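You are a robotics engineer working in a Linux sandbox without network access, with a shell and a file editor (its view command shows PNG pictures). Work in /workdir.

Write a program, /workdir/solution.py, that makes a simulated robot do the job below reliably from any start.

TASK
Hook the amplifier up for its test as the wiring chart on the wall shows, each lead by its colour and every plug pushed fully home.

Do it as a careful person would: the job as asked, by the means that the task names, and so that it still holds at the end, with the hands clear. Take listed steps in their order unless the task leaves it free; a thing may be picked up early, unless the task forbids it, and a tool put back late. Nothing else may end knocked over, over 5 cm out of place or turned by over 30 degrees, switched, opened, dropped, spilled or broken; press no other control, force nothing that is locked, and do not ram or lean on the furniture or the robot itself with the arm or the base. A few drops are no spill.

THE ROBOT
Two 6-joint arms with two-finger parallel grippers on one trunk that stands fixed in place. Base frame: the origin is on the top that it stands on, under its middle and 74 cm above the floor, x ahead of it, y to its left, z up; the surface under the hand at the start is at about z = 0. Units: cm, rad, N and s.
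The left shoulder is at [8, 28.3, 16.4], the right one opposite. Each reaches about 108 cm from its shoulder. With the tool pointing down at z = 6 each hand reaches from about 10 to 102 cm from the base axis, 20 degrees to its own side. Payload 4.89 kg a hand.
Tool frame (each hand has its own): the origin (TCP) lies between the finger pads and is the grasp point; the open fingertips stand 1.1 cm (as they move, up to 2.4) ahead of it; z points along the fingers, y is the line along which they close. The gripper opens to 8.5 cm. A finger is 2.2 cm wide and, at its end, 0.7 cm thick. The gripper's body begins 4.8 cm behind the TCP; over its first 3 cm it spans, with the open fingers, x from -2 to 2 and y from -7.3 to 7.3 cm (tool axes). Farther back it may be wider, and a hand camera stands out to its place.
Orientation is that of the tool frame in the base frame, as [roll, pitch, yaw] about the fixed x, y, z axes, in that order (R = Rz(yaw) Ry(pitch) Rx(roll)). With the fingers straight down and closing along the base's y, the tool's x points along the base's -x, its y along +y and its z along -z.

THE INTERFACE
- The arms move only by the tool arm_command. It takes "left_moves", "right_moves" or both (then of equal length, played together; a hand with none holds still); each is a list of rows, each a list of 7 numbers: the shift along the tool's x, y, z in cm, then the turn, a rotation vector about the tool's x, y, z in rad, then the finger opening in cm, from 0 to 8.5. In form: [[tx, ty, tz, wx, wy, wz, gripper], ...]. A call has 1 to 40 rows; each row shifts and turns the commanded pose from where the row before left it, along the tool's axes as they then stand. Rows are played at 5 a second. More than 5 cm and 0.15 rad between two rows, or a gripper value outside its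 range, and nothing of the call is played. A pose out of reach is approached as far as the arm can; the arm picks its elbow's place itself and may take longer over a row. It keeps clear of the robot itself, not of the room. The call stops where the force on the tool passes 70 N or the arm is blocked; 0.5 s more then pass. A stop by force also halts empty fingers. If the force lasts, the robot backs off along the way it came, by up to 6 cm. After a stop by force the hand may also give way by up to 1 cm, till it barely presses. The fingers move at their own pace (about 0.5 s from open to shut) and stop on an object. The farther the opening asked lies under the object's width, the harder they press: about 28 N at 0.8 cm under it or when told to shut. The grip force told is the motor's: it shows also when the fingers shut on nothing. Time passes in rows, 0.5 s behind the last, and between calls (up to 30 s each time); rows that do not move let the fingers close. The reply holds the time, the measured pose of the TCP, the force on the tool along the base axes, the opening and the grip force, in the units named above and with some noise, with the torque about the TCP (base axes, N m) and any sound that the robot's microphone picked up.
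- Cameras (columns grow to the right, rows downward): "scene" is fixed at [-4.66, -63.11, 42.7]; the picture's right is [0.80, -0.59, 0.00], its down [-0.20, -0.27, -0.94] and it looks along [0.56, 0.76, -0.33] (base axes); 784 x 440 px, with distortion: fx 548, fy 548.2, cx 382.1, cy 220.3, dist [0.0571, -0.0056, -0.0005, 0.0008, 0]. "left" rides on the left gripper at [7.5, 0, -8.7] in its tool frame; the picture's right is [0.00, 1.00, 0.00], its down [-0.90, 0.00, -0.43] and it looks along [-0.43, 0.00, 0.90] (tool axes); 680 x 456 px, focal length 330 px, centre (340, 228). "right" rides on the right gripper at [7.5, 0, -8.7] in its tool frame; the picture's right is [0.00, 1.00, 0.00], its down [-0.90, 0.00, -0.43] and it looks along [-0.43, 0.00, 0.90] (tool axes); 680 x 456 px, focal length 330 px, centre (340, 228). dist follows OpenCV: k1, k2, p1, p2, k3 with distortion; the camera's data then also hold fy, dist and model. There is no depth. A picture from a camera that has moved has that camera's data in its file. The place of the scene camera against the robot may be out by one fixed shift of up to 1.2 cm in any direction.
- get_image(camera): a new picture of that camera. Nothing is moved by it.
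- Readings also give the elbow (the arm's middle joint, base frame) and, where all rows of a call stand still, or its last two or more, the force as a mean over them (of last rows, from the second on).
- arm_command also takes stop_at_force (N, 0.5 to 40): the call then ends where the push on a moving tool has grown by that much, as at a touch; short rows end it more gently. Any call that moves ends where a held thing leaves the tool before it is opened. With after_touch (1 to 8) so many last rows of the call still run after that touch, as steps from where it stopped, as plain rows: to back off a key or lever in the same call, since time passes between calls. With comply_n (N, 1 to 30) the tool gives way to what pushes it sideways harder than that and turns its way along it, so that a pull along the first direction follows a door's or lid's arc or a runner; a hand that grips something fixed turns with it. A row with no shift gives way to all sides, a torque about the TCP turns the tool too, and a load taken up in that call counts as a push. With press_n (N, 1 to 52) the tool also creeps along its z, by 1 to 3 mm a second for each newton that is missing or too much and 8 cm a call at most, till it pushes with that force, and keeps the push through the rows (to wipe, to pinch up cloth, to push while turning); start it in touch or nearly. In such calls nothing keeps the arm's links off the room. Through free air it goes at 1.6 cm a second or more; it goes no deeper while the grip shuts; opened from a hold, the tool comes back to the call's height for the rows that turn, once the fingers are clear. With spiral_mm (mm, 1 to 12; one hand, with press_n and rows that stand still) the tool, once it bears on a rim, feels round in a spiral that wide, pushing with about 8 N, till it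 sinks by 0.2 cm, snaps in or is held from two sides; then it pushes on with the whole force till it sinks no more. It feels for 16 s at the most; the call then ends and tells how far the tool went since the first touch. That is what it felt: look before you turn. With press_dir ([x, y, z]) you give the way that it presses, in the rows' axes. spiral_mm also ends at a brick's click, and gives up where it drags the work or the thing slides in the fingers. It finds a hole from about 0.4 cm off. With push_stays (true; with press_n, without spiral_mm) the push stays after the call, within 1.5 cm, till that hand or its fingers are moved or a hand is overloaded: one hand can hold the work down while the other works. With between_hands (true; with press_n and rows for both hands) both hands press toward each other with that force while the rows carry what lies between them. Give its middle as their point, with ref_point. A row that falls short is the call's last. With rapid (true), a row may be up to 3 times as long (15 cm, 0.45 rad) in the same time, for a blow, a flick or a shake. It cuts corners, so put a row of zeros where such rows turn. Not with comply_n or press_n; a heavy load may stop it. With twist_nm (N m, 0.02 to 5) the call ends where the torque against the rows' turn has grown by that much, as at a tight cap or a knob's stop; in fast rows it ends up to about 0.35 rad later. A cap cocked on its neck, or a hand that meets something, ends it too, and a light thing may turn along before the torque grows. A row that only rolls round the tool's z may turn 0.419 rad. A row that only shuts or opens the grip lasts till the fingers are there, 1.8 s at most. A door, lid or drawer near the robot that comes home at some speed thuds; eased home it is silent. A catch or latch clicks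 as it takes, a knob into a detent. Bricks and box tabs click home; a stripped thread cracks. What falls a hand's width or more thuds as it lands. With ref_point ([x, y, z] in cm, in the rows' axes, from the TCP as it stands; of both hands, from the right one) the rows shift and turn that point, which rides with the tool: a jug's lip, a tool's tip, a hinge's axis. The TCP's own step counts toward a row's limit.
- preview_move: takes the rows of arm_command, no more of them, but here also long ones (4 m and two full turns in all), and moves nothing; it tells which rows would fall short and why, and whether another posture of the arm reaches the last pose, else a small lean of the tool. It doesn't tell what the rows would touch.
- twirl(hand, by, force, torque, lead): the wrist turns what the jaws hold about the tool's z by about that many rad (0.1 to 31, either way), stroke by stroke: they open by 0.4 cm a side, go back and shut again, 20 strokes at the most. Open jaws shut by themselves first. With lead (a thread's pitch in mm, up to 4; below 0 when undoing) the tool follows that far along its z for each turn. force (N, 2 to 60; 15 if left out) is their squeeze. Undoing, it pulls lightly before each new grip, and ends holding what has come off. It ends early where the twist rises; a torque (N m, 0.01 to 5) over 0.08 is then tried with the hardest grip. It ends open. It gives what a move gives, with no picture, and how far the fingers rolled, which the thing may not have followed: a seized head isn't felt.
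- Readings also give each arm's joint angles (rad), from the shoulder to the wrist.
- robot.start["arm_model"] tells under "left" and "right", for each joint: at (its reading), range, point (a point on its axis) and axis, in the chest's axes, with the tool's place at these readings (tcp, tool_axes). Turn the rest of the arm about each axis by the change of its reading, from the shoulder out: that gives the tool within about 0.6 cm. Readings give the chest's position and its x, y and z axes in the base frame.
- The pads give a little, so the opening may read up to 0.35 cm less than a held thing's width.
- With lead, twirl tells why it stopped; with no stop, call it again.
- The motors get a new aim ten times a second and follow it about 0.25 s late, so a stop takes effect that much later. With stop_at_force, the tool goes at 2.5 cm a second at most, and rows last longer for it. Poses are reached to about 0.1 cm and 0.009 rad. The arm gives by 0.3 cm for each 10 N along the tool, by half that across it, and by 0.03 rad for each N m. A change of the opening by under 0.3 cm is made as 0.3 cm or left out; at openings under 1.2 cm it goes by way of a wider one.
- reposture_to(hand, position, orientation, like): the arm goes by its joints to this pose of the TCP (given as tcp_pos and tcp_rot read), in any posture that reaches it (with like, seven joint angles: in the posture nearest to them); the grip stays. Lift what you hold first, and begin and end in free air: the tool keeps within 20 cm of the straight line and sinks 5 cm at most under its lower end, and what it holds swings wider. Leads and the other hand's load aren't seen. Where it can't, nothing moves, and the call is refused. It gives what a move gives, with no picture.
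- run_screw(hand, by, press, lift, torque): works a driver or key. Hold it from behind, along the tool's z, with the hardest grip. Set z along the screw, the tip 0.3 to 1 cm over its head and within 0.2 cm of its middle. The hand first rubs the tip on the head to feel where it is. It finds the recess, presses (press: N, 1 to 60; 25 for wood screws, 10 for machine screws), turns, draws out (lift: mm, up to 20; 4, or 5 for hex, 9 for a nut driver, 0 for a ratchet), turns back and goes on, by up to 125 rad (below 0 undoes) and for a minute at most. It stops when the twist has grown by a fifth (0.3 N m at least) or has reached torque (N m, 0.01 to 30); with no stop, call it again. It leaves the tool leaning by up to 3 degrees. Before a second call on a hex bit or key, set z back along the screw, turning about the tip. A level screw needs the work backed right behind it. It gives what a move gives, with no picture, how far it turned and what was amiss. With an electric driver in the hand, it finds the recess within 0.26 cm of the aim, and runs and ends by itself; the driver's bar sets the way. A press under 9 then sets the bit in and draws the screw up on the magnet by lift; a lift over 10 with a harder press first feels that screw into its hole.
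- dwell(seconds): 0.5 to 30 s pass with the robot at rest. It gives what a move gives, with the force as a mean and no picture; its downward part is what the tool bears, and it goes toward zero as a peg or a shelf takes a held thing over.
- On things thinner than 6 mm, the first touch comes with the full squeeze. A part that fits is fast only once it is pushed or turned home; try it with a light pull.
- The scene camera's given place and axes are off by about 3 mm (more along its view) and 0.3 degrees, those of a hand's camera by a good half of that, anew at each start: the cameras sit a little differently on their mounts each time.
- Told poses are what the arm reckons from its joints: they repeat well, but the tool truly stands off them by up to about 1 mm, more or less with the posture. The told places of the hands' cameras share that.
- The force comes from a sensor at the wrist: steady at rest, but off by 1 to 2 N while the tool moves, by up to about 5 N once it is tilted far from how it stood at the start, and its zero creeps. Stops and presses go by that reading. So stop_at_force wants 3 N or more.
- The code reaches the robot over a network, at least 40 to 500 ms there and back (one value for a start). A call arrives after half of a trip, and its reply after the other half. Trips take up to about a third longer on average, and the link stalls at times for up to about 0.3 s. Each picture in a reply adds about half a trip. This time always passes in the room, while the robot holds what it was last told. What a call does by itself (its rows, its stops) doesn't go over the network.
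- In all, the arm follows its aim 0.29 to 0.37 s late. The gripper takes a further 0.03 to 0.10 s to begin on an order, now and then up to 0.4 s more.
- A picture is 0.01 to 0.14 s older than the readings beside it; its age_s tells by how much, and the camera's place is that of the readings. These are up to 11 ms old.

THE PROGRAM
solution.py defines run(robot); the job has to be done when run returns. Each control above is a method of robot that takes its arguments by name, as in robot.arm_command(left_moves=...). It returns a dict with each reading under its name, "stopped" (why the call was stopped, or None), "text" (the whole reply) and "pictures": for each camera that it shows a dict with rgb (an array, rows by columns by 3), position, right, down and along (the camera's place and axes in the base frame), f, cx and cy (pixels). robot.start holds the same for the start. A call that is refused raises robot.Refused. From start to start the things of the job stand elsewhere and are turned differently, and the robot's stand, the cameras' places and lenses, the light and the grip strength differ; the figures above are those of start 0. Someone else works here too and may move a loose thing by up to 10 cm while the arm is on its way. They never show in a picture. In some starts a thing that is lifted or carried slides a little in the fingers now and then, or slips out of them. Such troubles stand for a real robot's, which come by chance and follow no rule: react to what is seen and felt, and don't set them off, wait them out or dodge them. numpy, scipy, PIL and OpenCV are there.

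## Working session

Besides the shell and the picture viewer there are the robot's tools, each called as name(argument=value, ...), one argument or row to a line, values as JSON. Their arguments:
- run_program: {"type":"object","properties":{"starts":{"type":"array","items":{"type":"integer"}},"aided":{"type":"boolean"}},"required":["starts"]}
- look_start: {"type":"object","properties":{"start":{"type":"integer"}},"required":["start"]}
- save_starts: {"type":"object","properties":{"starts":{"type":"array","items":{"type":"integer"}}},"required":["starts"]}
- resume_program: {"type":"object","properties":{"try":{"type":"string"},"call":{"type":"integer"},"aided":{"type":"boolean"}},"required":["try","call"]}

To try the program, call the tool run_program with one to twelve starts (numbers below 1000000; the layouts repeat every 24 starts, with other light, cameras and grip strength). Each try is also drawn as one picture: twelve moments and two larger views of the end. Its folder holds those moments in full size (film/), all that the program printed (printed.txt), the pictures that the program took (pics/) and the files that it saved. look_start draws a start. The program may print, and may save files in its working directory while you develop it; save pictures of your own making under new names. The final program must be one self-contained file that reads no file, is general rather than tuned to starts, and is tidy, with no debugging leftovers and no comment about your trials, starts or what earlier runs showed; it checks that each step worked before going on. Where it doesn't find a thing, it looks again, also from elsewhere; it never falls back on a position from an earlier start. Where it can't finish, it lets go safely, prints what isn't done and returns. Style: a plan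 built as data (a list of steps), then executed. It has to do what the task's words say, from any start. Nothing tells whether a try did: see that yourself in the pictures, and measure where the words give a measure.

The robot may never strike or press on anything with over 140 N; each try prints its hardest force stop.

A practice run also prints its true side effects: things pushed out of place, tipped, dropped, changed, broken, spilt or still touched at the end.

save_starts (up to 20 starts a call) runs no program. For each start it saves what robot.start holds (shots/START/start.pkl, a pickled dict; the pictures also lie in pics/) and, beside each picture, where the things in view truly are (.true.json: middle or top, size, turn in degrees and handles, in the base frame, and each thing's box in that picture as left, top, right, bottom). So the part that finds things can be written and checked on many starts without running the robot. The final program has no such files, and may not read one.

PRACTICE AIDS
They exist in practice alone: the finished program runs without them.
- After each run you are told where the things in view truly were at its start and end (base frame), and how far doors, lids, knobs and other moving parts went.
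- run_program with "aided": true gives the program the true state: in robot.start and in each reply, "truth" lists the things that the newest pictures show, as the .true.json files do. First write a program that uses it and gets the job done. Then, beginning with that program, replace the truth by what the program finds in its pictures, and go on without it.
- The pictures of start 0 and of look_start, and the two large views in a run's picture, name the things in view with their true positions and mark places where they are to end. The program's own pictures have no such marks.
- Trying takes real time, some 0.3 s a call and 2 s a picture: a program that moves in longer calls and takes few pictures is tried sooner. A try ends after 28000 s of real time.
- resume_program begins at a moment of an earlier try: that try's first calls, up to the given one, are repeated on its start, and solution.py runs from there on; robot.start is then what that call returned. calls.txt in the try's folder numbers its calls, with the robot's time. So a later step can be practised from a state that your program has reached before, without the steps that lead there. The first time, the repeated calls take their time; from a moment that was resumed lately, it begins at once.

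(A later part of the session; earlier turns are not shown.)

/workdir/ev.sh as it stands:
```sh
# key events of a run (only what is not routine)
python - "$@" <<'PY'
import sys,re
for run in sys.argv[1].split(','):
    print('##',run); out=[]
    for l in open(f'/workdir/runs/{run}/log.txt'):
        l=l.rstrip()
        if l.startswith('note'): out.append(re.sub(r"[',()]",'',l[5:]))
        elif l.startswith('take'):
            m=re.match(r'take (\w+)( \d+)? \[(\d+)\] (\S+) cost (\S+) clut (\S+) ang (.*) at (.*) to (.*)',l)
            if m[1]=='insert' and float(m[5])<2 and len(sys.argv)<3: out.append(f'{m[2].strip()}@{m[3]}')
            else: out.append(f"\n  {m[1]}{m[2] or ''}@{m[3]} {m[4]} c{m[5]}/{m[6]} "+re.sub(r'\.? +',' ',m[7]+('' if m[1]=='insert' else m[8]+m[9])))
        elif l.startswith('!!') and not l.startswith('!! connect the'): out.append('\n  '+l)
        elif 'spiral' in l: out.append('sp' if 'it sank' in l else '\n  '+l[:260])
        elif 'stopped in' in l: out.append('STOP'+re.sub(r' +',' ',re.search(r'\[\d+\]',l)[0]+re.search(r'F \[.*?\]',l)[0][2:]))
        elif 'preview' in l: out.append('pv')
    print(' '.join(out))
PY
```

run_program(
  starts=[16,17,18,20,21,23,24,27,29,63,32,33],
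)

```text
start 16: the program ran to its end; ended at 1045 s after 461 calls; force stops 0; side effects: none; picture: runs/021_start16/film.png
truly, at the start (base frame, cm): blue patch lead middle [22.0, 34.9, 0.3]; blue plug middle [35.3, 35.2, 0.8], turned 85.0 degrees; blue plug middle [32.2, 30.6, 0.8], turned 82.0 degrees; white patch lead middle [24.5, 49.6, 0.3]; white plug middle [35.5, 52.3, 0.6], turned 91.0 degrees; white plug middle [35.6, 47.5, 0.6], turned 91.0 degrees; red patch lead middle [27.7, 15.4, 0.4]; red plug middle [38.3, 16.2, 0.6], turned 78.0 degrees; red plug middle [39.1, 10.9, 0.6], turned 78.0 degrees; black patch lead middle [27.9, 23.6, 0.3]; black plug middle [40.5, 25.2, 0.6], turned 89.0 degrees; black plug middle [36.9, 20.6, 0.6], turned 93.0 degrees; yellow patch lead middle [16.0, -3.0, 0.4]; yellow plug middle [27.3, -0.8, 0.6], turned 89.0 degrees; yellow plug middle [27.1, -5.8, 0.6], turned 88.0 degrees; green patch lead middle [25.3, 1.8, 0.3]
truly, at the end (base frame, cm): blue patch lead middle [36.2, 41.6, 2.1]; blue plug middle [47.0, 52.7, 4.0], turned 90.0 degrees; blue plug middle [47.0, 32.5, 4.0], turned 90.0 degrees; white patch lead middle [36.2, 38.0, 1.9]; white plug middle [46.2, 44.3, 4.0], turned 90.0 degrees; white plug middle [46.2, 27.7, 4.0], turned 90.0 degrees; red patch lead middle [35.7, 30.7, 2.0]; red plug middle [46.2, 39.3, 4.0], turned 90.0 degrees; red plug middle [46.2, 22.9, 4.0], turned 90.0 degrees; black patch lead middle [38.2, 13.9, 2.8]; black plug middle [45.9, 18.1, 4.0], turned 90.0 degrees; black plug middle [46.0, 1.1, 4.0], turned 89.0 degrees; yellow patch lead middle [36.3, 2.5, 2.1]; yellow plug middle [46.2, 13.3, 4.0], turned 90.0 degrees; yellow plug middle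 [46.2, -7.9, 4.0], turned 90.0 degrees; green patch lead middle [37.3, -4.3, 1.8]
All six leads are connected and every plug is home.
real 1269

start 17: the program ran to its end; ended at 1305 s after 512 calls; force stops 0; side effects: none; picture: runs/021_start17/film.png
truly, at the start (base frame, cm): blue patch lead middle [22.6, 33.5, 0.3]; blue plug middle [33.6, 38.9, 0.8], turned 105.0 degrees; blue plug middle [34.8, 34.2, 0.8], turned 105.0 degrees; white patch lead middle [24.5, 43.5, 0.3]; white plug middle [35.0, 48.1, 0.6], turned 101.0 degrees; white plug middle [35.9, 43.4, 0.6], turned 101.0 degrees; red patch lead middle [25.0, 7.0, 0.3]; red plug middle [34.8, 12.9, 0.6], turned 109.0 degrees; red plug middle [36.4, 8.3, 0.6], turned 109.0 degrees; black patch lead middle [29.6, 19.6, 0.3]; black plug middle [40.4, 22.6, 0.6], turned 93.0 degrees; black plug middle [40.6, 17.8, 0.6], turned 93.0 degrees; yellow patch lead middle [29.9, -7.3, 0.3]; yellow plug middle [41.0, -9.6, 0.6], turned 67.0 degrees; yellow plug middle [39.1, -14.0, 0.6], turned 66.0 degrees; green patch lead middle [24.3, -2.8, 0.4]
truly, at the end (base frame, cm): blue patch lead middle [36.1, 42.4, 1.8]; blue plug middle [47.0, 52.7, 4.0], turned 90.0 degrees; blue plug middle [47.0, 32.5, 4.0], turned 90.0 degrees; white patch lead middle [35.6, 36.3, 2.1]; white plug middle [46.2, 44.3, 4.0], turned 90.0 degrees; white plug middle [46.2, 27.7, 4.0], turned 90.0 degrees; red patch lead middle [35.6, 30.9, 2.0]; red plug middle [46.2, 39.3, 4.0], turned 90.0 degrees; red plug middle [46.2, 22.9, 4.0], turned 90.0 degrees; black patch lead middle [35.7, 9.7, 1.9]; black plug middle [46.0, 18.1, 4.0], turned 91.0 degrees; black plug middle [46.0, 1.1, 4.0],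 turned 89.0 degrees; yellow patch lead middle [36.2, 2.5, 2.3]; yellow plug middle [46.2, 13.3, 4.0], turned 90.0 degrees; yellow plug middle [46.2, -7.9, 4.0], turned 90.0 degrees; green patch lead middle [37.3, -4.2, 1.9]
connect white - the fingers did not shut on the plug alone
All six leads are connected and every plug is home.
real 1474

start 18: the program ran to its end; ended at 1120 s after 475 calls; force stops 0; side effects: none; picture: runs/021_start18/film.png
truly, at the start (base frame, cm): blue patch lead middle [29.0, 38.3, 0.3]; blue plug middle [40.7, 41.8, 0.8], turned 96.0 degrees; blue plug middle [41.1, 37.1, 0.8], turned 96.0 degrees; white patch lead middle [22.5, 49.4, 0.3]; white plug middle [33.9, 48.4, 0.6], turned 73.0 degrees; white plug middle [32.5, 43.8, 0.6], turned 73.0 degrees; red patch lead middle [26.6, 17.2, 0.3]; red plug middle [38.0, 17.8, 0.6], turned 81.0 degrees; red plug middle [37.3, 13.1, 0.6], turned 81.0 degrees; black patch lead middle [23.8, 29.1, 0.3]; black plug middle [35.0, 29.6, 0.6], turned 80.0 degrees; black plug middle [34.2, 24.8, 0.6], turned 80.0 degrees; yellow patch lead middle [30.8, -16.3, 0.3]; yellow plug middle [42.0, -13.8, 0.6], turned 90.0 degrees; yellow plug middle [42.0, -18.6, 0.6], turned 90.0 degrees; green patch lead middle [21.2, -0.6, 0.3]
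truly, at the end (base frame, cm): blue patch lead middle [36.0, 42.5, 2.1]; blue plug middle [47.0, 52.7, 4.0], turned 90.0 degrees; blue plug middle [47.0, 32.5, 4.0], turned 90.0 degrees; white patch lead middle [35.7, 36.3, 1.9]; white plug middle [46.2, 44.3, 4.0], turned 90.0 degrees; white plug middle [46.2, 27.7, 4.0], turned 90.0 degrees; red patch lead middle [35.7, 30.3, 2.0]; red plug middle [46.2, 39.3, 4.0], turned 91.0 degrees; red plug middle [46.2, 22.9, 4.0], turned 90.0 degrees; black patch lead middle [37.8, 13.6, 2.6]; black plug middle [46.0, 18.1, 4.0], turned 90.0 degrees; black plug middle [46.0, 1.1, 4.0], turned 89.0 degrees; yellow patch lead middle [36.3, 2.7, 2.0]; yellow plug middle [46.2, 13.3, 4.0], turned 90.0 degrees; yellow plug middle [46.2, -7.9, 4.0], turned 90.0 degrees; green patch lead middle [37.3, -4.2, 1.9]
All six leads are connected and every plug is home.
real 1315

start 20: the program ran to its end; ended at 1312 s after 575 calls; force stops 0; side effects: none; picture: runs/021_start20/film.png
truly, at the start (base frame, cm): blue patch lead middle [23.2, 31.0, 0.5]; blue plug middle [36.3, 34.3, 0.7], turned 94.0 degrees; blue plug middle [33.9, 29.3, 0.7], turned 97.0 degrees; white patch lead middle [25.7, 40.3, 0.3]; white plug middle [36.9, 42.3, 0.6], turned 88.0 degrees; white plug middle [36.7, 37.5, 0.6], turned 88.0 degrees; red patch lead middle [17.8, 8.9, 0.3]; red plug middle [28.9, 11.8, 0.6], turned 93.0 degrees; red plug middle [29.1, 7.1, 0.6], turned 93.0 degrees; black patch lead middle [21.4, 22.7, 0.3]; black plug middle [30.8, 25.5, 0.6], turned 88.0 degrees; black plug middle [33.7, 21.3, 0.6], turned 94.0 degrees; yellow patch lead middle [21.4, -20.6, 0.3]; yellow plug middle [32.0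, -16.3, 0.6], turned 100.0 degrees; yellow plug middle [32.8, -21.0, 0.6], turned 100.0 degrees; green patch lead middle [19.7, -1.7, 0.3]
truly, at the end (base frame, cm): blue patch lead middle [33.5, 33.8, 3.3]; blue plug middle [42.0, 47.7, 4.0], turned 90.0 degrees; blue plug middle [42.0, 27.5, 4.0], turned 90.0 degrees; white patch lead middle [31.2, 33.0, 2.2]; white plug middle [41.2, 39.3, 4.0], turned 91.0 degrees; white plug middle [41.2, 22.7, 4.0], turned 89.0 degrees; red patch lead middle [31.4, 23.9, 2.2]; red plug middle [41.2, 34.3, 4.0], turned 91.0 degrees; red plug middle [41.2, 17.9, 4.0], turned 90.0 degrees; black patch lead middle [36.7, 8.4, 3.8]; black plug middle [41.0, 13.1, 4.0], turned -90.0 degrees; black plug middle [40.9, -3.8, 4.0], turned 88.0 degrees; yellow patch lead middle [31.2, -2.3, 1.9]; yellow plug middle [41.2, 8.3, 4.0], turned 91.0 degrees; yellow plug middle [41.2, -12.9, 4.0], turned 89.0 degrees; green patch lead middle [32.1, -9.2, 2.2]
connect black - the lead is caught
connect black - the fingers did not shut on the plug alone
All six leads are connected and every plug is home.
real 1818

start 21: the program ran to its end; ended at 1146 s after 540 calls; force stops 0; side effects: none; picture: runs/021_start21/film.png
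truly, at the start (base frame, cm): blue patch lead middle [25.8, 31.1, 0.5]; blue plug middle [38.7, 33.2, 0.8], turned 93.0 degrees; blue plug middle [36.7, 28.5, 0.7], turned 90.0 degrees; white patch lead middle [26.6, 34.8, 0.4]; white plug middle [33.9, 43.5, 0.6], turned 126.0 degrees; white plug middle [36.8, 39.8, 0.6], turned 127.0 degrees; red patch lead middle [29.6, 1.6, 0.3]; red plug middle [39.4, 7.5, 0.6], turned 112.0 degrees; red plug middle [40.9, 2.9, 0.6], turned 108.0 degrees; black patch lead middle [23.8, 23.4, 0.3]; black plug middle [34.8, 24.6, 0.6], turned 84.0 degrees; black plug middle [34.5, 19.8, 0.6], turned 81.0 degrees; yellow patch lead middle [26.4, -21.7, 0.3]; yellow plug middle [36.3, -15.9, 0.6], turned 108.0 degrees; yellow plug middle [37.8, -20.4, 0.6], turned 108.0 degrees; green patch lead middle [19.9, -1.3, 0.4]
truly, at the end (base frame, cm): blue patch lead middle [36.2, 36.8, 2.0]; blue plug middle [47.0, 47.7, 4.0], turned 90.0 degrees; blue plug middle [47.0, 27.5, 4.0], turned 90.0 degrees; white patch lead middle [36.2, 33.3, 1.9]; white plug middle [46.2, 39.3, 4.0], turned 90.0 degrees; white plug middle [46.2, 22.7, 4.0], turned 90.0 degrees; red patch lead middle [35.6, 25.8, 2.0]; red plug middle [46.2, 34.3, 4.0], turned 90.0 degrees; red plug middle [46.2, 17.9, 4.0], turned 90.0 degrees; black patch lead middle [35.7, 4.9, 1.8]; black plug middle [45.9, 13.1, 3.9], turned 90.0 degrees; black plug middle [46.0, -3.9, 4.0], turned 90.0 degrees; yellow patch lead middle [36.7, -3.8, 2.3]; yellow plug middle [46.2, 8.3, 4.0], turned 90.0 degrees; yellow plug middle [46.2, -12.9, 4.0], turned 90.0 degrees; green patch lead middle [37.4, -8.4, 2.4]
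connect blue - something is in the fingers' way
All six leads are connected and every plug is home.
real 1445

start 23: the program ran to its end; ended at 3123 s after 1657 calls; force stops 0; side effects: none; picture: runs/021_start23/film.png
truly, at the start (base frame, cm): blue patch lead middle [22.9, 35.0, 0.4]; blue plug middle [35.2, 40.1, 0.8], turned 104.0 degrees; blue plug middle [34.4, 32.9, 0.8], turned 95.0 degrees; white patch lead middle [23.6, 52.5, 0.3]; white plug middle [34.7, 49.9, 0.6], turned 65.0 degrees; white plug middle [32.7, 45.6, 0.6], turned 65.0 degrees; red patch lead middle [30.8, 7.3, 0.4]; red plug middle [40.6, 13.1, 0.6], turned 109.0 degrees; red plug middle [42.2, 8.5, 0.6], turned 107.0 degrees; black patch lead middle [24.9, 26.7, 0.3]; black plug middle [36.0, 25.5, 0.6], turned 71.0 degrees; black plug middle [34.5, 20.8, 0.6], turned 70.0 degrees; yellow patch lead middle [31.7, -17.0, 0.3]; yellow plug middle [43.0, -14.9, 0.6], turned 88.0 degrees; yellow plug middle [42.8, -19.7, 0.6], turned 88.0 degrees; green patch lead middle [26.5, 5.1, 0.3]
truly, at the end (base frame, cm): blue patch lead middle [36.0, 42.5, 2.2]; blue plug middle [47.0, 52.7, 4.0], turned 90.0 degrees; blue plug middle [47.0, 32.5, 4.0], turned 90.0 degrees; white patch lead middle [35.6, 36.2, 1.8]; white plug middle [46.1, 44.3, 4.0], turned 90.0 degrees; white plug middle [46.2, 27.7, 4.0], turned 90.0 degrees; red patch lead middle [39.4, 26.0, 2.2]; red plug middle [46.1, 39.3, 4.0], turned 90.0 degrees; red plug middle [46.2, 22.9, 4.0], turned 90.0 degrees; black patch lead middle [45.1, 9.2, 4.2]; black plug middle [45.9, 18.0, 3.9], turned 92.0 degrees; black plug middle [46.0, 1.1, 3.9], turned -92.0 degrees; yellow patch lead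 middle [42.5, 7.3, 3.5]; yellow plug middle [46.2, 13.3, 4.0], turned 90.0 degrees; yellow plug middle [46.2, -7.9, 4.0], turned 90.0 degrees; green patch lead middle [40.0, -2.6, 2.6]
connect red - something is in the fingers' way
connect red - something is in the fingers' way
connect red - something is in the fingers' way
connect red - the fingers did not shut on the plug alone
connect green - the lead is caught
connect green - the lead is caught
connect green - the lead is caught
connect green - the lead is caught
connect green - the lead is caught
connect green - the lead is caught
connect green - something is in the fingers' way
connect green - something is in the fingers' way
connect green - the lead is caught
connect green - the lead is caught
connect green - the lead is caught
connect green - something is in the fingers' way
inspect - no place to look from
connect black - the plug slipped out of the fingers
connect black - the fingers did not shut on the plug alone
All six leads are connected and every plug is home.
real 5330

start 24: the program ran to its end; ended at 1101 s after 472 calls; force stops 0; side effects: none; picture: runs/021_start24/film.png
truly, at the start (base frame, cm): blue patch lead middle [21.3, 30.9, 0.3]; blue plug middle [33.3, 33.2, 0.8], turned 89.0 degrees; blue plug middle [33.2, 28.4, 0.8], turned 89.0 degrees; white patch lead middle [30.3, 39.3, 0.3]; white plug middle [38.2, 47.3, 0.6], turned 127.0 degrees; white plug middle [41.1, 43.4, 0.6], turned 127.0 degrees; red patch lead middle [28.9, 3.6, 0.3]; red plug middle [38.0, 10.4, 0.6], turned 115.0 degrees; red plug middle [40.0, 6.1, 0.6], turned 115.0 degrees; black patch lead middle [30.7, 21.6, 0.3]; black plug middle [41.6, 24.2, 0.6], turned 91.0 degrees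; black plug middle [41.6, 19.4, 0.6], turned 91.0 degrees; yellow patch lead middle [25.2, -23.1, 0.3]; yellow plug middle [35.1, -17.3, 0.6], turned 108.0 degrees; yellow plug middle [36.6, -21.8, 0.6], turned 108.0 degrees; green patch lead middle [29.7, -6.9, 0.3]
truly, at the end (base frame, cm): blue patch lead middle [36.2, 36.6, 2.1]; blue plug middle [47.0, 27.5, 4.0], turned 90.0 degrees; white patch lead middle [36.3, 33.4, 2.0]; white plug middle [46.2, 22.7, 4.0], turned 90.0 degrees; red patch lead middle [35.7, 25.4, 2.1]; red plug middle [46.2, 17.9, 4.0], turned 90.0 degrees; black patch lead middle [37.8, 8.6, 2.9]; black plug middle [46.0, 13.1, 4.0], turned 89.0 degrees; black plug middle [45.9, -3.8, 4.0], turned 88.0 degrees; yellow patch lead middle [36.2, -2.3, 2.1]; yellow plug middle [46.2, 8.3, 4.0], turned 90.0 degrees; yellow plug middle [46.2, -12.9, 4.0], turned 90.0 degrees; green patch lead middle [37.2, -9.2, 2.2]; green plug middle [47.0, 3.5, 4.0], turned 90.0 degrees; green plug middle [47.0, -22.3, 4.0], turned 90.0 degrees; rocker block middle [41.4, -38.0, 1.0], turned -94.0 degrees
All six leads are connected and every plug is home.
real 1350

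start 27: the program ran to its end; ended at 1203 s after 464 calls; force stops 0; side effects: none; picture: runs/021_start27/film.png
truly, at the start (base frame, cm): blue patch lead middle [23.9, 37.9, 0.4]; blue plug middle [35.1, 33.8, 0.8], turned 57.0 degrees; blue plug middle [32.9, 29.2, 0.8], turned 54.0 degrees; white patch lead middle [25.2, 38.3, 0.4]; white plug middle [35.3, 43.9, 0.6], turned 105.0 degrees; white plug middle [36.5, 39.2, 0.6], turned 106.0 degrees; red patch lead middle [31.2, 15.3, 0.3]; red plug middle [42.2, 12.4, 0.6], turned 63.0 degrees; red plug middle [40.0, 8.1, 0.6], turned 63.0 degrees; black patch lead middle [30.5, 27.7, 0.4]; black plug middle [41.1, 24.2, 0.6], turned 60.0 degrees; black plug middle [38.8, 20.1, 0.6], turned 60.0 degrees; yellow patch lead middle [29.8, -12.9, 0.3]; yellow plug middle [41.1, -11.1, 0.6], turned 87.0 degrees; yellow plug middle [40.9, -15.9, 0.6], turned 87.0 degrees; green patch lead middle [19.6, 1.5, 0.3]
truly, at the end (base frame, cm): blue patch lead middle [36.3, 36.3, 2.3]; blue plug middle [47.0, 27.5, 4.0], turned 90.0 degrees; white patch lead middle [36.0, 32.5, 2.0]; white plug middle [46.2, 22.7, 4.0], turned 89.0 degrees; red patch lead middle [35.7, 25.6, 2.1]; red plug middle [46.2, 17.9, 4.0], turned 90.0 degrees; black patch lead middle [38.0, 8.8, 2.8]; black plug middle [45.9, 13.1, 3.9], turned 89.0 degrees; black plug middle [46.0, -3.9, 4.0], turned 89.0 degrees; yellow patch lead middle [36.7, -3.7, 2.2]; yellow plug middle [46.2, 8.3, 4.0], turned 91.0 degrees; yellow plug middle [46.2, -12.9, 4.0], turned 90.0 degrees; green patch lead middle [37.3, -8.3, 2.5]; green plug middle [47.0, 3.5, 4.0], turned 90.0 degrees; green plug middle [47.0, -22.3, 4.0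], turned 90.0 degrees; rocker block middle [41.4, -38.0, 1.0], turned -94.0 degrees
All six leads are connected and every plug is home.
real 1450

start 29: the program ran to its end; ended at 1189 s after 531 calls; force stops 0; side effects: none; picture: runs/021_start29/film.png
truly, at the start (base frame, cm): blue patch lead middle [24.6, 37.1, 0.3]; blue plug middle [36.3, 39.9, 0.8], turned 96.0 degrees; blue plug middle [36.7, 35.2, 0.8], turned 92.0 degrees; white patch lead middle [24.4, 44.1, 0.4]; white plug middle [36.0, 49.3, 0.6], turned 107.0 degrees; white plug middle [34.7, 43.7, 0.6], turned 103.0 degrees; red patch lead middle [21.8, 3.9, 0.3]; red plug middle [32.8, 6.9, 0.6], turned 93.0 degrees; red plug middle [33.1, 2.1, 0.6], turned 93.0 degrees; black patch lead middle [23.4, 18.8, 0.3]; black plug middle [34.5, 20.2, 0.6], turned 85.0 degrees; black plug middle [34.1, 15.4, 0.6], turned 84.0 degrees; yellow patch lead middle [15.4, -8.7, 0.4]; yellow plug middle [26.4, -11.1, 0.6], turned 67.0 degrees; yellow plug middle [24.7, -15.8, 0.6], turned 64.0 degrees; green patch lead middle [23.2, -5.3, 0.3]
truly, at the end (base frame, cm): blue patch lead middle [32.8, 36.4, 3.6]; blue plug middle [42.0, 47.7, 4.0], turned 90.0 degrees; blue plug middle [42.0, 27.5, 4.0], turned 90.0 degrees; white patch lead middle [30.7, 30.9, 1.9]; white plug middle [41.2, 39.3, 4.0], turned 90.0 degrees; white plug middle [41.2, 22.7, 4.0], turned 90.0 degrees; red patch lead middle [30.5, 25.5, 2.8]; red plug middle [41.2, 34.3, 4.0], turned 90.0 degrees; red plug middle [41.2, 17.9, 4.0], turned 90.0 degrees; black patch lead middle [30.7, 5.0, 1.9]; black plug middle [41.0, 13.1, 4.0], turned 91.0 degrees; black plug middle [41.0, -3.9, 4.0], turned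 89.0 degrees; yellow patch lead middle [31.2, -2.1, 2.1]; yellow plug middle [41.2, 8.3, 4.0], turned 90.0 degrees; yellow plug middle [41.2, -12.9, 4.0], turned 90.0 degrees; green patch lead middle [32.3, -9.3, 1.9]
connect blue - the lead is caught
All six leads are connected and every plug is home.
real 1430

start 63: the program ran to its end; ended at 1682 s after 685 calls; force stops 0; side effects: none; picture: runs/021_start63/film.png
truly, at the start (base frame, cm): blue patch lead middle [24.0, 29.2, 0.3]; blue plug middle [35.9, 32.0, 0.8], turned 92.0 degrees; blue plug middle [36.0, 27.2, 0.8], turned 92.0 degrees; white patch lead middle [25.3, 43.9, 0.3]; white plug middle [35.1, 49.6, 0.6], turned 108.0 degrees; white plug middle [36.6, 45.1, 0.6], turned 108.0 degrees; red patch lead middle [23.4, 11.9, 0.4]; red plug middle [34.2, 13.6, 0.6], turned 86.0 degrees; red plug middle [34.8, 9.1, 0.6], turned 86.0 degrees; black patch lead middle [26.7, 18.9, 0.4]; black plug middle [37.5, 22.0, 0.6], turned 94.0 degrees; black plug middle [37.8, 17.3, 0.6], turned 94.0 degrees; yellow patch lead middle [23.2, -24.2, 0.3]; yellow plug middle [31.1, -15.9, 0.6], turned 124.0 degrees; yellow plug middle [33.8, -19.9, 0.6], turned 124.0 degrees; green patch lead middle [19.9, -7.0, 0.3]
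truly, at the end (base frame, cm): blue patch lead middle [31.2, 36.5, 2.1]; blue plug middle [42.0, 47.7, 4.0], turned 90.0 degrees; blue plug middle [42.0, 27.5, 4.0], turned 90.0 degrees; white patch lead middle [31.0, 32.7, 2.0]; white plug middle [41.2, 39.3, 4.0], turned 90.0 degrees; white plug middle [41.2, 22.7, 4.0], turned 89.0 degrees; red patch lead middle [30.8, 26.0, 2.1]; red plug middle [41.2, 34.3, 4.0], turned 90.0 degrees; red plug middle [41.2, 17.9, 4.0], turned 90.0 degrees; black patch lead middle [30.9, 5.0, 2.0]; black plug middle [41.0, 13.1, 4.0], turned 90.0 degrees; black plug middle [41.0, -3.9, 4.0], turned 90.0 degrees; yellow patch lead middle [31.2, -2.6, 2.2]; yellow plug middle [41.2, 8.3, 4.0], turned 90.0 degrees; yellow plug middle [41.2, -12.9, 4.1], turned 90.0 degrees; green patch lead middle [32.3, -9.2, 1.9]
connect black - the fingers did not shut on the plug alone
connect red - the fingers did not shut on the plug alone
connect red - the lead is caught
All six leads are connected and every plug is home.
real 1777

start 32: the program ran to its end; ended at 1237 s after 501 calls; force stops 0; side effects: none; picture: runs/021_start32/film.png
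truly, at the start (base frame, cm): blue patch lead middle [29.2, 31.2, 0.5]; blue plug middle [41.1, 34.3, 0.8], turned 99.0 degrees; blue plug middle [41.1, 29.4, 0.7], turned 90.0 degrees; white patch lead middle [26.9, 33.8, 0.4]; white plug middle [35.9, 42.2, 0.6], turned 125.0 degrees; white plug middle [37.3, 36.4, 0.6], turned 119.0 degrees; red patch lead middle [24.5, 12.3, 0.3]; red plug middle [35.9, 11.4, 0.6], turned 73.0 degrees; red plug middle [34.5, 6.8, 0.6], turned 73.0 degrees; black patch lead middle [30.3, 24.3, 0.3]; black plug middle [41.3, 22.4, 0.6], turned 70.0 degrees; black plug middle [39.5, 18.1, 0.6], turned 68.0 degrees; yellow patch lead middle [21.7, -15.1, 0.3]; yellow plug middle [32.3, -10.9, 0.6], turned 100.0 degrees; yellow plug middle [33.1, -15.6, 0.6], turned 100.0 degrees; green patch lead middle [26.9, -4.5, 0.3]
truly, at the end (base frame, cm): blue patch lead middle [36.4, 35.9, 2.4]; blue plug middle [47.0, 47.7, 4.0], turned 90.0 degrees; blue plug middle [47.0, 27.5, 4.0], turned 90.0 degrees; white patch lead middle [35.9, 32.3, 2.1]; white plug middle [46.2, 39.3, 4.0], turned 90.0 degrees; white plug middle [46.2, 22.7, 4.0], turned 89.0 degrees; red patch lead middle [35.6, 26.3, 2.1]; red plug middle [46.2, 34.3, 4.0], turned 90.0 degrees; red plug middle [46.2, 17.9, 4.0], turned 90.0 degrees; black patch lead middle [35.9, 5.7, 2.0]; black plug middle [46.0, 13.1, 4.0], turned 90.0 degrees; black plug middle [46.0, -3.9, 4.0], turned 89.0 degrees; yellow patch lead middle [36.2, -2.3, 1.9]; yellow plug middle [46.2, 8.3, 4.0], turned 91.0 degrees; yellow plug middle [46.2, -12.9, 4.0], turned 90.0 degrees; green patch lead middle [37.2, -9.2, 2.2]
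All six leads are connected and every plug is home.
real 1516

start 33: the program ran to its end; ended at 1475 s after 521 calls; force stops 0; side effects: none; picture: runs/021_start33/film.png
truly, at the start (base frame, cm): blue patch lead middle [25.2, 37.1, 0.3]; blue plug middle [37.3, 38.8, 0.8], turned 87.0 degrees; blue plug middle [37.0, 34.1, 0.8], turned 87.0 degrees; white patch lead middle [21.0, 60.0, 0.3]; white plug middle [32.5, 58.8, 0.6], turned 68.0 degrees; white plug middle [30.7, 54.3, 0.6], turned 68.0 degrees; red patch lead middle [24.8, 14.3, 0.3]; red plug middle [35.6, 17.3, 0.6], turned 99.0 degrees; red plug middle [36.3, 12.6, 0.6], turned 99.0 degrees; black patch lead middle [23.8, 24.5, 0.3]; black plug middle [33.8, 29.5, 0.6], turned 104.0 degrees; black plug middle [35.0, 24.9, 0.6], turned 104.0 degrees; yellow patch lead middle [26.3, -8.6, 0.3]; yellow plug middle [37.6, -6.6, 0.6], turned 88.0 degrees; yellow plug middle [37.4, -11.4, 0.6], turned 88.0 degrees; green patch lead middle [14.5, 7.8, 0.3]
truly, at the end (base frame, cm): blue patch lead middle [31.1, 47.6, 2.0]; blue plug middle [42.0, 57.7, 4.0], turned 90.0 degrees; blue plug middle [42.0, 37.5, 4.0], turned 90.0 degrees; white patch lead middle [30.6, 40.8, 1.9]; white plug middle [41.2, 49.3, 4.0], turned 90.0 degrees; white plug middle [41.2, 32.7, 4.0], turned 90.0 degrees; red patch lead middle [30.9, 35.4, 2.0]; red plug middle [41.2, 44.3, 4.0], turned 90.0 degrees; red plug middle [41.2, 27.9, 4.0], turned 90.0 degrees; black patch lead middle [30.7, 14.9, 1.8]; black plug middle [40.9, 23.1, 3.9], turned 91.0 degrees; black plug middle [41.0, 6.1, 4.0], turned 89.0 degrees; yellow patch lead middle [31.2, 7.6, 2.1]; yellow plug middle [41.2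, 18.3, 4.0], turned 90.0 degrees; yellow plug middle [41.2, -2.9, 4.0], turned 90.0 degrees; green patch lead middle [32.2, 0.8, 2.0]
All six leads are connected and every plug is home.
real 1645
```

```bash
cd /workdir; cp -r src old/src_021; sh ev.sh 021_start23 | cut -c1-260 | sed -E 's/STOP\[[0-9]+\]\[[^]]*\]/S/g; s/giveway [0-9]+/g/g' | awk '!(/!! (connect|insert|move_aside)/)' | head -60
```

```text
## 021_start23
order black white blue red green yellow 
  aside@47 green(37.8,-0.7,-40;0.85) c1.3/0.00 [-40 5 0.][36.3 0.6][40.9 4.4] 9@61 
    [73] t=109 (32) n=5 {'press_n': 8, 'spiral_mm': 7} [45.09  1.24  5.99] F [-3.2, -12.0, -5.2] o 1.2  left_mean force: [-8.0, -0.12, -0.32] the left tool went since the first touch: [0.49, 0.19, -0.03] 6@84 sp 
  aside@116 blue(35.7,40.1,14;0.85) c0.4/0.00 [14 0 0.][33.9 39.6][37 38.3] 
  aside@130 blue(35.4,32.4,-3;0.84) c0.4/0.00 [-3 5 0.][33.4 32.5][36.9 33.8] 4@145 sp 1@169 sp 3@202 sp 0@230 sp 2@265 sp 
  aside@289 red(43.6,6.1,-49;0.76) c11.7/1.89 [-15 5 0.][42.5 7.3][42.2 12.1] S 
  drag@298 red(43.2,6.4,-55;0.76) c11.9/2.23 [-53 0 0.][39.5 11.6][29.6 12.9] 
  insert 5@310 red(33.7,9.0,-62;0.80) c5.2/0.67 [-62 10 0.] S 
  insert 5@319 red(33.7,9.1,-61;0.80) c3.5/0.08 [-61 10 0.] S 
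  !! fish_out the fingers did not shut on the plug alone 
  insert 5@345 red(33.5,9.1,-64;0.80) c7.4/0.11 [-64 15 0.] sp 
  aside@380 yellow(44.2,-15.1,-2;0.81) c0.3/0.00 [-2 10 0.][ 42 -15.][ 41.7 -12.2] 11@395 sp S g lost green 
  insert 8@461 green(46.0,11.9,-43;0.80) c2.4/0.00 [-43 24 9.] S S g S S g S g 
  !! carry the lead is caught 
  !! carry the lead is caught 
  !! carry the lead is caught 
  !! carry the lead is caught 
  !! carry the lead is caught 
  !! fish_out the lead is caught 
  aside@601 green(42.2,14.1,-18;0.75) c1.2/0.35 [-30 -5 4.][40.9 14.4][41.5 8.3] S g S S g S g 
  !! carry the lead is caught 
  drag@627 yellow(44.0,-12.3,0;0.72) c0.6/1.38 [-2 0 0.][ 38.5 -12.3][ 34.5 -12.2] 7@638 10@666 sp inspect missing [8] 
  aside@711 green(43.3,13.3,-35;0.70) c3.5/0.17 [-46 0 4.][41.4 14.4][40.7 8.5] S S S g S S g STOP[726][3.9, 0.4
  !! carry the lead is caught S S S S 
  !! carry the lead is caught S 
  insert 8@757 green(41.3,11.8,-61;0.74) c5.3/0.18 [-38 15 0.] S 
  insert 8@766 green(41.1,11.8,-63;0.73) c9.6/0.26 [-63 39 0.] S S g S S g S g 
  !! carry the lead is caught 
  !! carry the lead is caught 
  !! fish_out the lead is caught inspect missing [6 7 8] press 6 S press 7 FISH green 899 green44.515.4-31;0.70 S g S S S givew
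  !! carry the lead is caught 
  !! fish_out the lead is caught FISH green 930 green44.314.7-35;0.72 S S g 
  !! fish_out something is in the fingers' way 
  !! inspect no place to look from S g S g S g S g S g STOP[1143][0.4, -5
  !! carry the plug slipped out of the fingers 
  !! fish_out the fingers did not shut on the plug alone 
  insert 9@1458 black(43.9,2.4,-15;0.38) c2.6/0.24 [-3 39 0.] sp press 9 inspect missing [6 7 8 9] press 6 S g press 7 S g press 8 S g press 9
```

```bash
cd /workdir; sh ev.sh 021_start17,021_start20,021_start21,021_start29,021_start63 | cut -c1-260 | sed -E 's/STOP\[[0-9]+\]\[[^]]*\]/S/g; s/giveway [0-9]+/g/g' | awk '!(/!! (connect)/)'; for s in 16 18 24 27 32 33; do sh ev.sh 021_start$s | head -2 | tail -1 | cut -c1-45; done
```

```text
## 021_start17
order blue red green black white yellow 
  aside@47 white(36.3,48.3,11;0.81) c1.7/0.06 [11 5 0.][34.3 47.9][37.8 46.6] 3@62 0@90 sp 
  aside@126 black(41.9,22.8,4;0.80) c0.4/0.00 [4 5 0.][39.9 22.7][41.8 26.2] 2@140 5@164 sp 
  aside@198 yellow(40.3,-14.4,-24;0.80) c0.6/0.01 [-24 5 0.][ 38.5 -13.6][ 36.8 -19.4] 8@212 11@240 9@278 sp 
  drag@302 black(43.2,26.3,56;0.72) c1.7/0.01 [48 0 0.][38.9 20.2][34.2 15 ] 6@313 4@345 sp lost white 
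  drag@374 white(46.3,50.9,30;0.82) c2.6/0.00 [9 0 0.][35.9 46.4][30.9 45.6] S 
  !! move_aside the fingers did not shut on the plug alone 
  drag@385 white(46.0,52.4,49;0.81) c2.5/0.00 [29 0 0.][38.7 45.1][31.7 41.2] 1@396 sp 7@429 sp 
  drag@456 yellow(40.1,-15.7,-70;0.70) c3.2/0.95 [-61 0 0.][37.3 -8.8][36.3 1.1] 10@468 sp inspect missing []
## 021_start20
order blue red yellow green black white 3@47 sp 
  drag@75 blue(37.9,35.0,9;0.84) c2.3/0.01 [7 0 0.][32.5 34.2][28.9 29.4] 0@89 2@126 sp 5@148 sp 
  aside@183 green(31.1,-7.0,-15;0.84) c0.7/0.00 [-15 5 0.][29.2 -6.5][32.8 -6 ] 7@198 sp 10@222 sp 8@255 sp 11@283 sp 9@317 sp 
  aside@341 black(39.0,26.6,12;0.55) c12.2/1.34 [46 10 -4.][36.5 26 ][36.2 23.5] S S S g S g 
  !! carry the lead is caught S S S g S 
  !! carry the lead is caught S 
  !! move_aside the lead is caught lost black lost black FISH black 383 
  !! fish_out the fingers did not shut on the plug alone lost black lost black FISH black 420 6@452 sp 4@483 sp 
  insert 1@508 white(40.7,44.0,20;0.76) c2.1/0.01 [20 15 9.] sp inspect missing [6] press 6
## 021_start21
order black white blue red green yellow 
  aside@47 green(32.9,0.8,6;0.84) c3.3/0.24 [6 5 0.][30.5 0.6][24.5 7.6] 9@63 6@90 
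    [101] t=166 (35) n=5 {'press_n': 8, 'spiral_mm': 7} [44.77 13.36  5.7 ] F [-7.9, 11.2, 11.9] o 1.2  left_mean force: [-7.1, 1.66, 0.26] the left tool went since the first touch: [0.33, 0.26, -0.33] 4@123 sp 1@147 sp 
  aside@189 blue(42.7,24.1,-1;0.75) c9.0/0.90 [-1 5 0.][40.4 24.1][40.5 26.2] S 
  !! move_aside something is in the fingers' way 
  drag@198 blue(42.7,24.1,0;0.76) c10.3/0.88 [11 0 0.][34.7 22.3][27.2 17.3] 
  drag@213 blue(42.8,23.8,-3;0.73) c2.2/0.72 [-33 0 0.][33.5 25.4][27.6 29.1] S 
  insert 0@228 blue(40.6,19.7,-34;0.86) c2.4/0.00 [-34 10 9.] sp 3@260 2@299 sp 5@326 sp press 5 
  aside@386 yellow(39.1,-20.2,18;0.82) c0.4/0.00 [18 5 0.][ 37.1 -20.8][ 34.8 -24.1] 
  aside@400 yellow(37.5,-15.6,18;0.81) c0.5/0.01 [18 5 0.][ 35.6 -16.3][ 39.8 -14.7] 8@414 sp 11@442 sp 7@473 sp 10@497 sp inspect missing []
## 021_start29
order black white blue red green yellow 
  aside@47 green(35.5,-2.6,2;0.83) c1.4/0.00 [2 5 0.][33.5 -2.6][35.7 -0.5] 9@61 6@84 
  insert 4@119 white(35.9,43.9,13;0.82) c2.0/0.01 [36 10 4.] sp 
  insert 1@143 white(36.4,49.1,57;0.81) c2.4/0.01 [69 19 0.] pv sp 3@176 lost blue lost blue FISH blue 232 S S g S S g S
  !! carry the lead is caught 
  !! fish_out the lead is caught 
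  drag@272 blue(39.4,43.9,54;0.79) c2.8/0.00 [49 0 0.][34.1 36.2][27.5 28.7] 0@284 sp 2@321 sp lost red 5@351 
  aside@385 yellow(27.5,-11.7,-27;0.80) c0.9/0.05 [-27 5 0.][ 26 -10.9][24.1 -5.4] 8@400 11@430 7@463 sp 10@487 inspect missing []
## 021_start63
order green black white blue red yellow 
  aside@47 yellow(35.1,-19.2,34;0.81) c1.0/0.08 [34 5 0.][ 33.4 -20.3][ 31 -24.2] 
  aside@61 yellow(32.2,-15.5,26;0.76) c0.6/0.01 [26 5 0.][ 30.4 -16.4][ 34 -12.7] 8@75 sp 11@103 sp 
  aside@139 red(35.7,13.6,-4;0.82) c1.2/0.00 [-4 -5 0.][34 13.7][25.4 18.6] 
  aside@156 black(36.0,21.2,-1;0.76) c2.2/0.85 [21 5 0.][34.3 21.1][34.4 23.3] 
  !! move_aside the fingers did not shut on the plug alone lost black FISH black 200 6@229 9@252 sp 
  insert 4@285 white(38.1,45.6,19;0.83) c2.5/0.03 [30 15 9.] 
    [297] t=661 (34) n=5 {'press_n': 8, 'spiral_mm': 7} [40.   22.7   6.56] F [-4.7, -6.8, -3.2] o 1.19  left_mean force: [-7.47, 0.12, 1.64] the left tool went since the first touch: [0.77, -0.09, 0.15] S g 
  insert 1@311 white(35.7,49.6,64;0.80) c2.9/0.01 [75 19 0.] S 0@343 3@371 FISH red 439 
  !! fish_out the fingers did not shut on the plug alone FISH red 491 S S g 
  !! carry the lead is caught 
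  !! fish_out the lead is caught 2@540 sp S g 5@570 sp 7@603 
  drag@630 yellow(35.2,-22.2,-75;0.63) c3.7/0.89 [-60 0 0.][ 32.5 -14.2][31.1 -3.3] 10@642 sp inspect missing []
order green black white blue red yellow 8@47 
order green black white blue red yellow 
order black white blue red yellow green 
order green black blue white red yellow 8@47 
order yellow green black blue white red 
order black white blue red green yellow 9@50 
```

```bash
cd /workdir; ls; wc -l src/*.py dev.py; cat mk.sh ev.sh
```

```text
base.py
cam.py
col.py
dev.py
ev.sh
exp.py
exp1.py
held.py
kin.py
lib.py
look.py
mk.sh
mont.py
mrot.py
old
pics
res.py
runs
shots
solution.py
src
start0
tail.py
top.py
v
  319 src/a_head.py
  143 src/b_see.py
  161 src/c_plugs.py
  208 src/c_plugs2.py
  510 src/d_job.py
   73 dev.py
 1414 total
cat /workdir/src/*.py /workdir/${1:-dev.py} > /workdir/solution.py && cd /tmp && python -c "import ast;ast.parse(open('/workdir/solution.py').read())"
# key events of a run (only what is not routine)
python - "$@" <<'PY'
import sys,re
for run in sys.argv[1].split(','):
    print('##',run); out=[]
    for l in open(f'/workdir/runs/{run}/log.txt'):
        l=l.rstrip()
        if l.startswith('note'): out.append(re.sub(r"[',()]",'',l[5:]))
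        elif l.startswith('take'):
            m=re.match(r'take (\w+)( \d+)? \[(\d+)\] (\S+) cost (\S+) clut (\S+) ang (.*) at (.*) to (.*)',l)
            if m[1]=='insert' and float(m[5])<2 and len(sys.argv)<3: out.append(f'{m[2].strip()}@{m[3]}')
            else: out.append(f"\n  {m[1]}{m[2] or ''}@{m[3]} {m[4]} c{m[5]}/{m[6]} "+re.sub(r'\.? +',' ',m[7]+('' if m[1]=='insert' else m[8]+m[9])))
        elif l.startswith('!!') and not l.startswith('!! connect the'): out.append('\n  '+l)
        elif 'spiral' in l: out.append('sp' if 'it sank' in l else '\n  '+l[:260])
        elif 'stopped in' in l: out.append('STOP'+re.sub(r' +',' ',re.search(r'\[\d+\]',l)[0]+re.search(r'F \[.*?\]',l)[0][2:]))
        elif 'preview' in l: out.append('pv')
    print(' '.join(out))
PY
```

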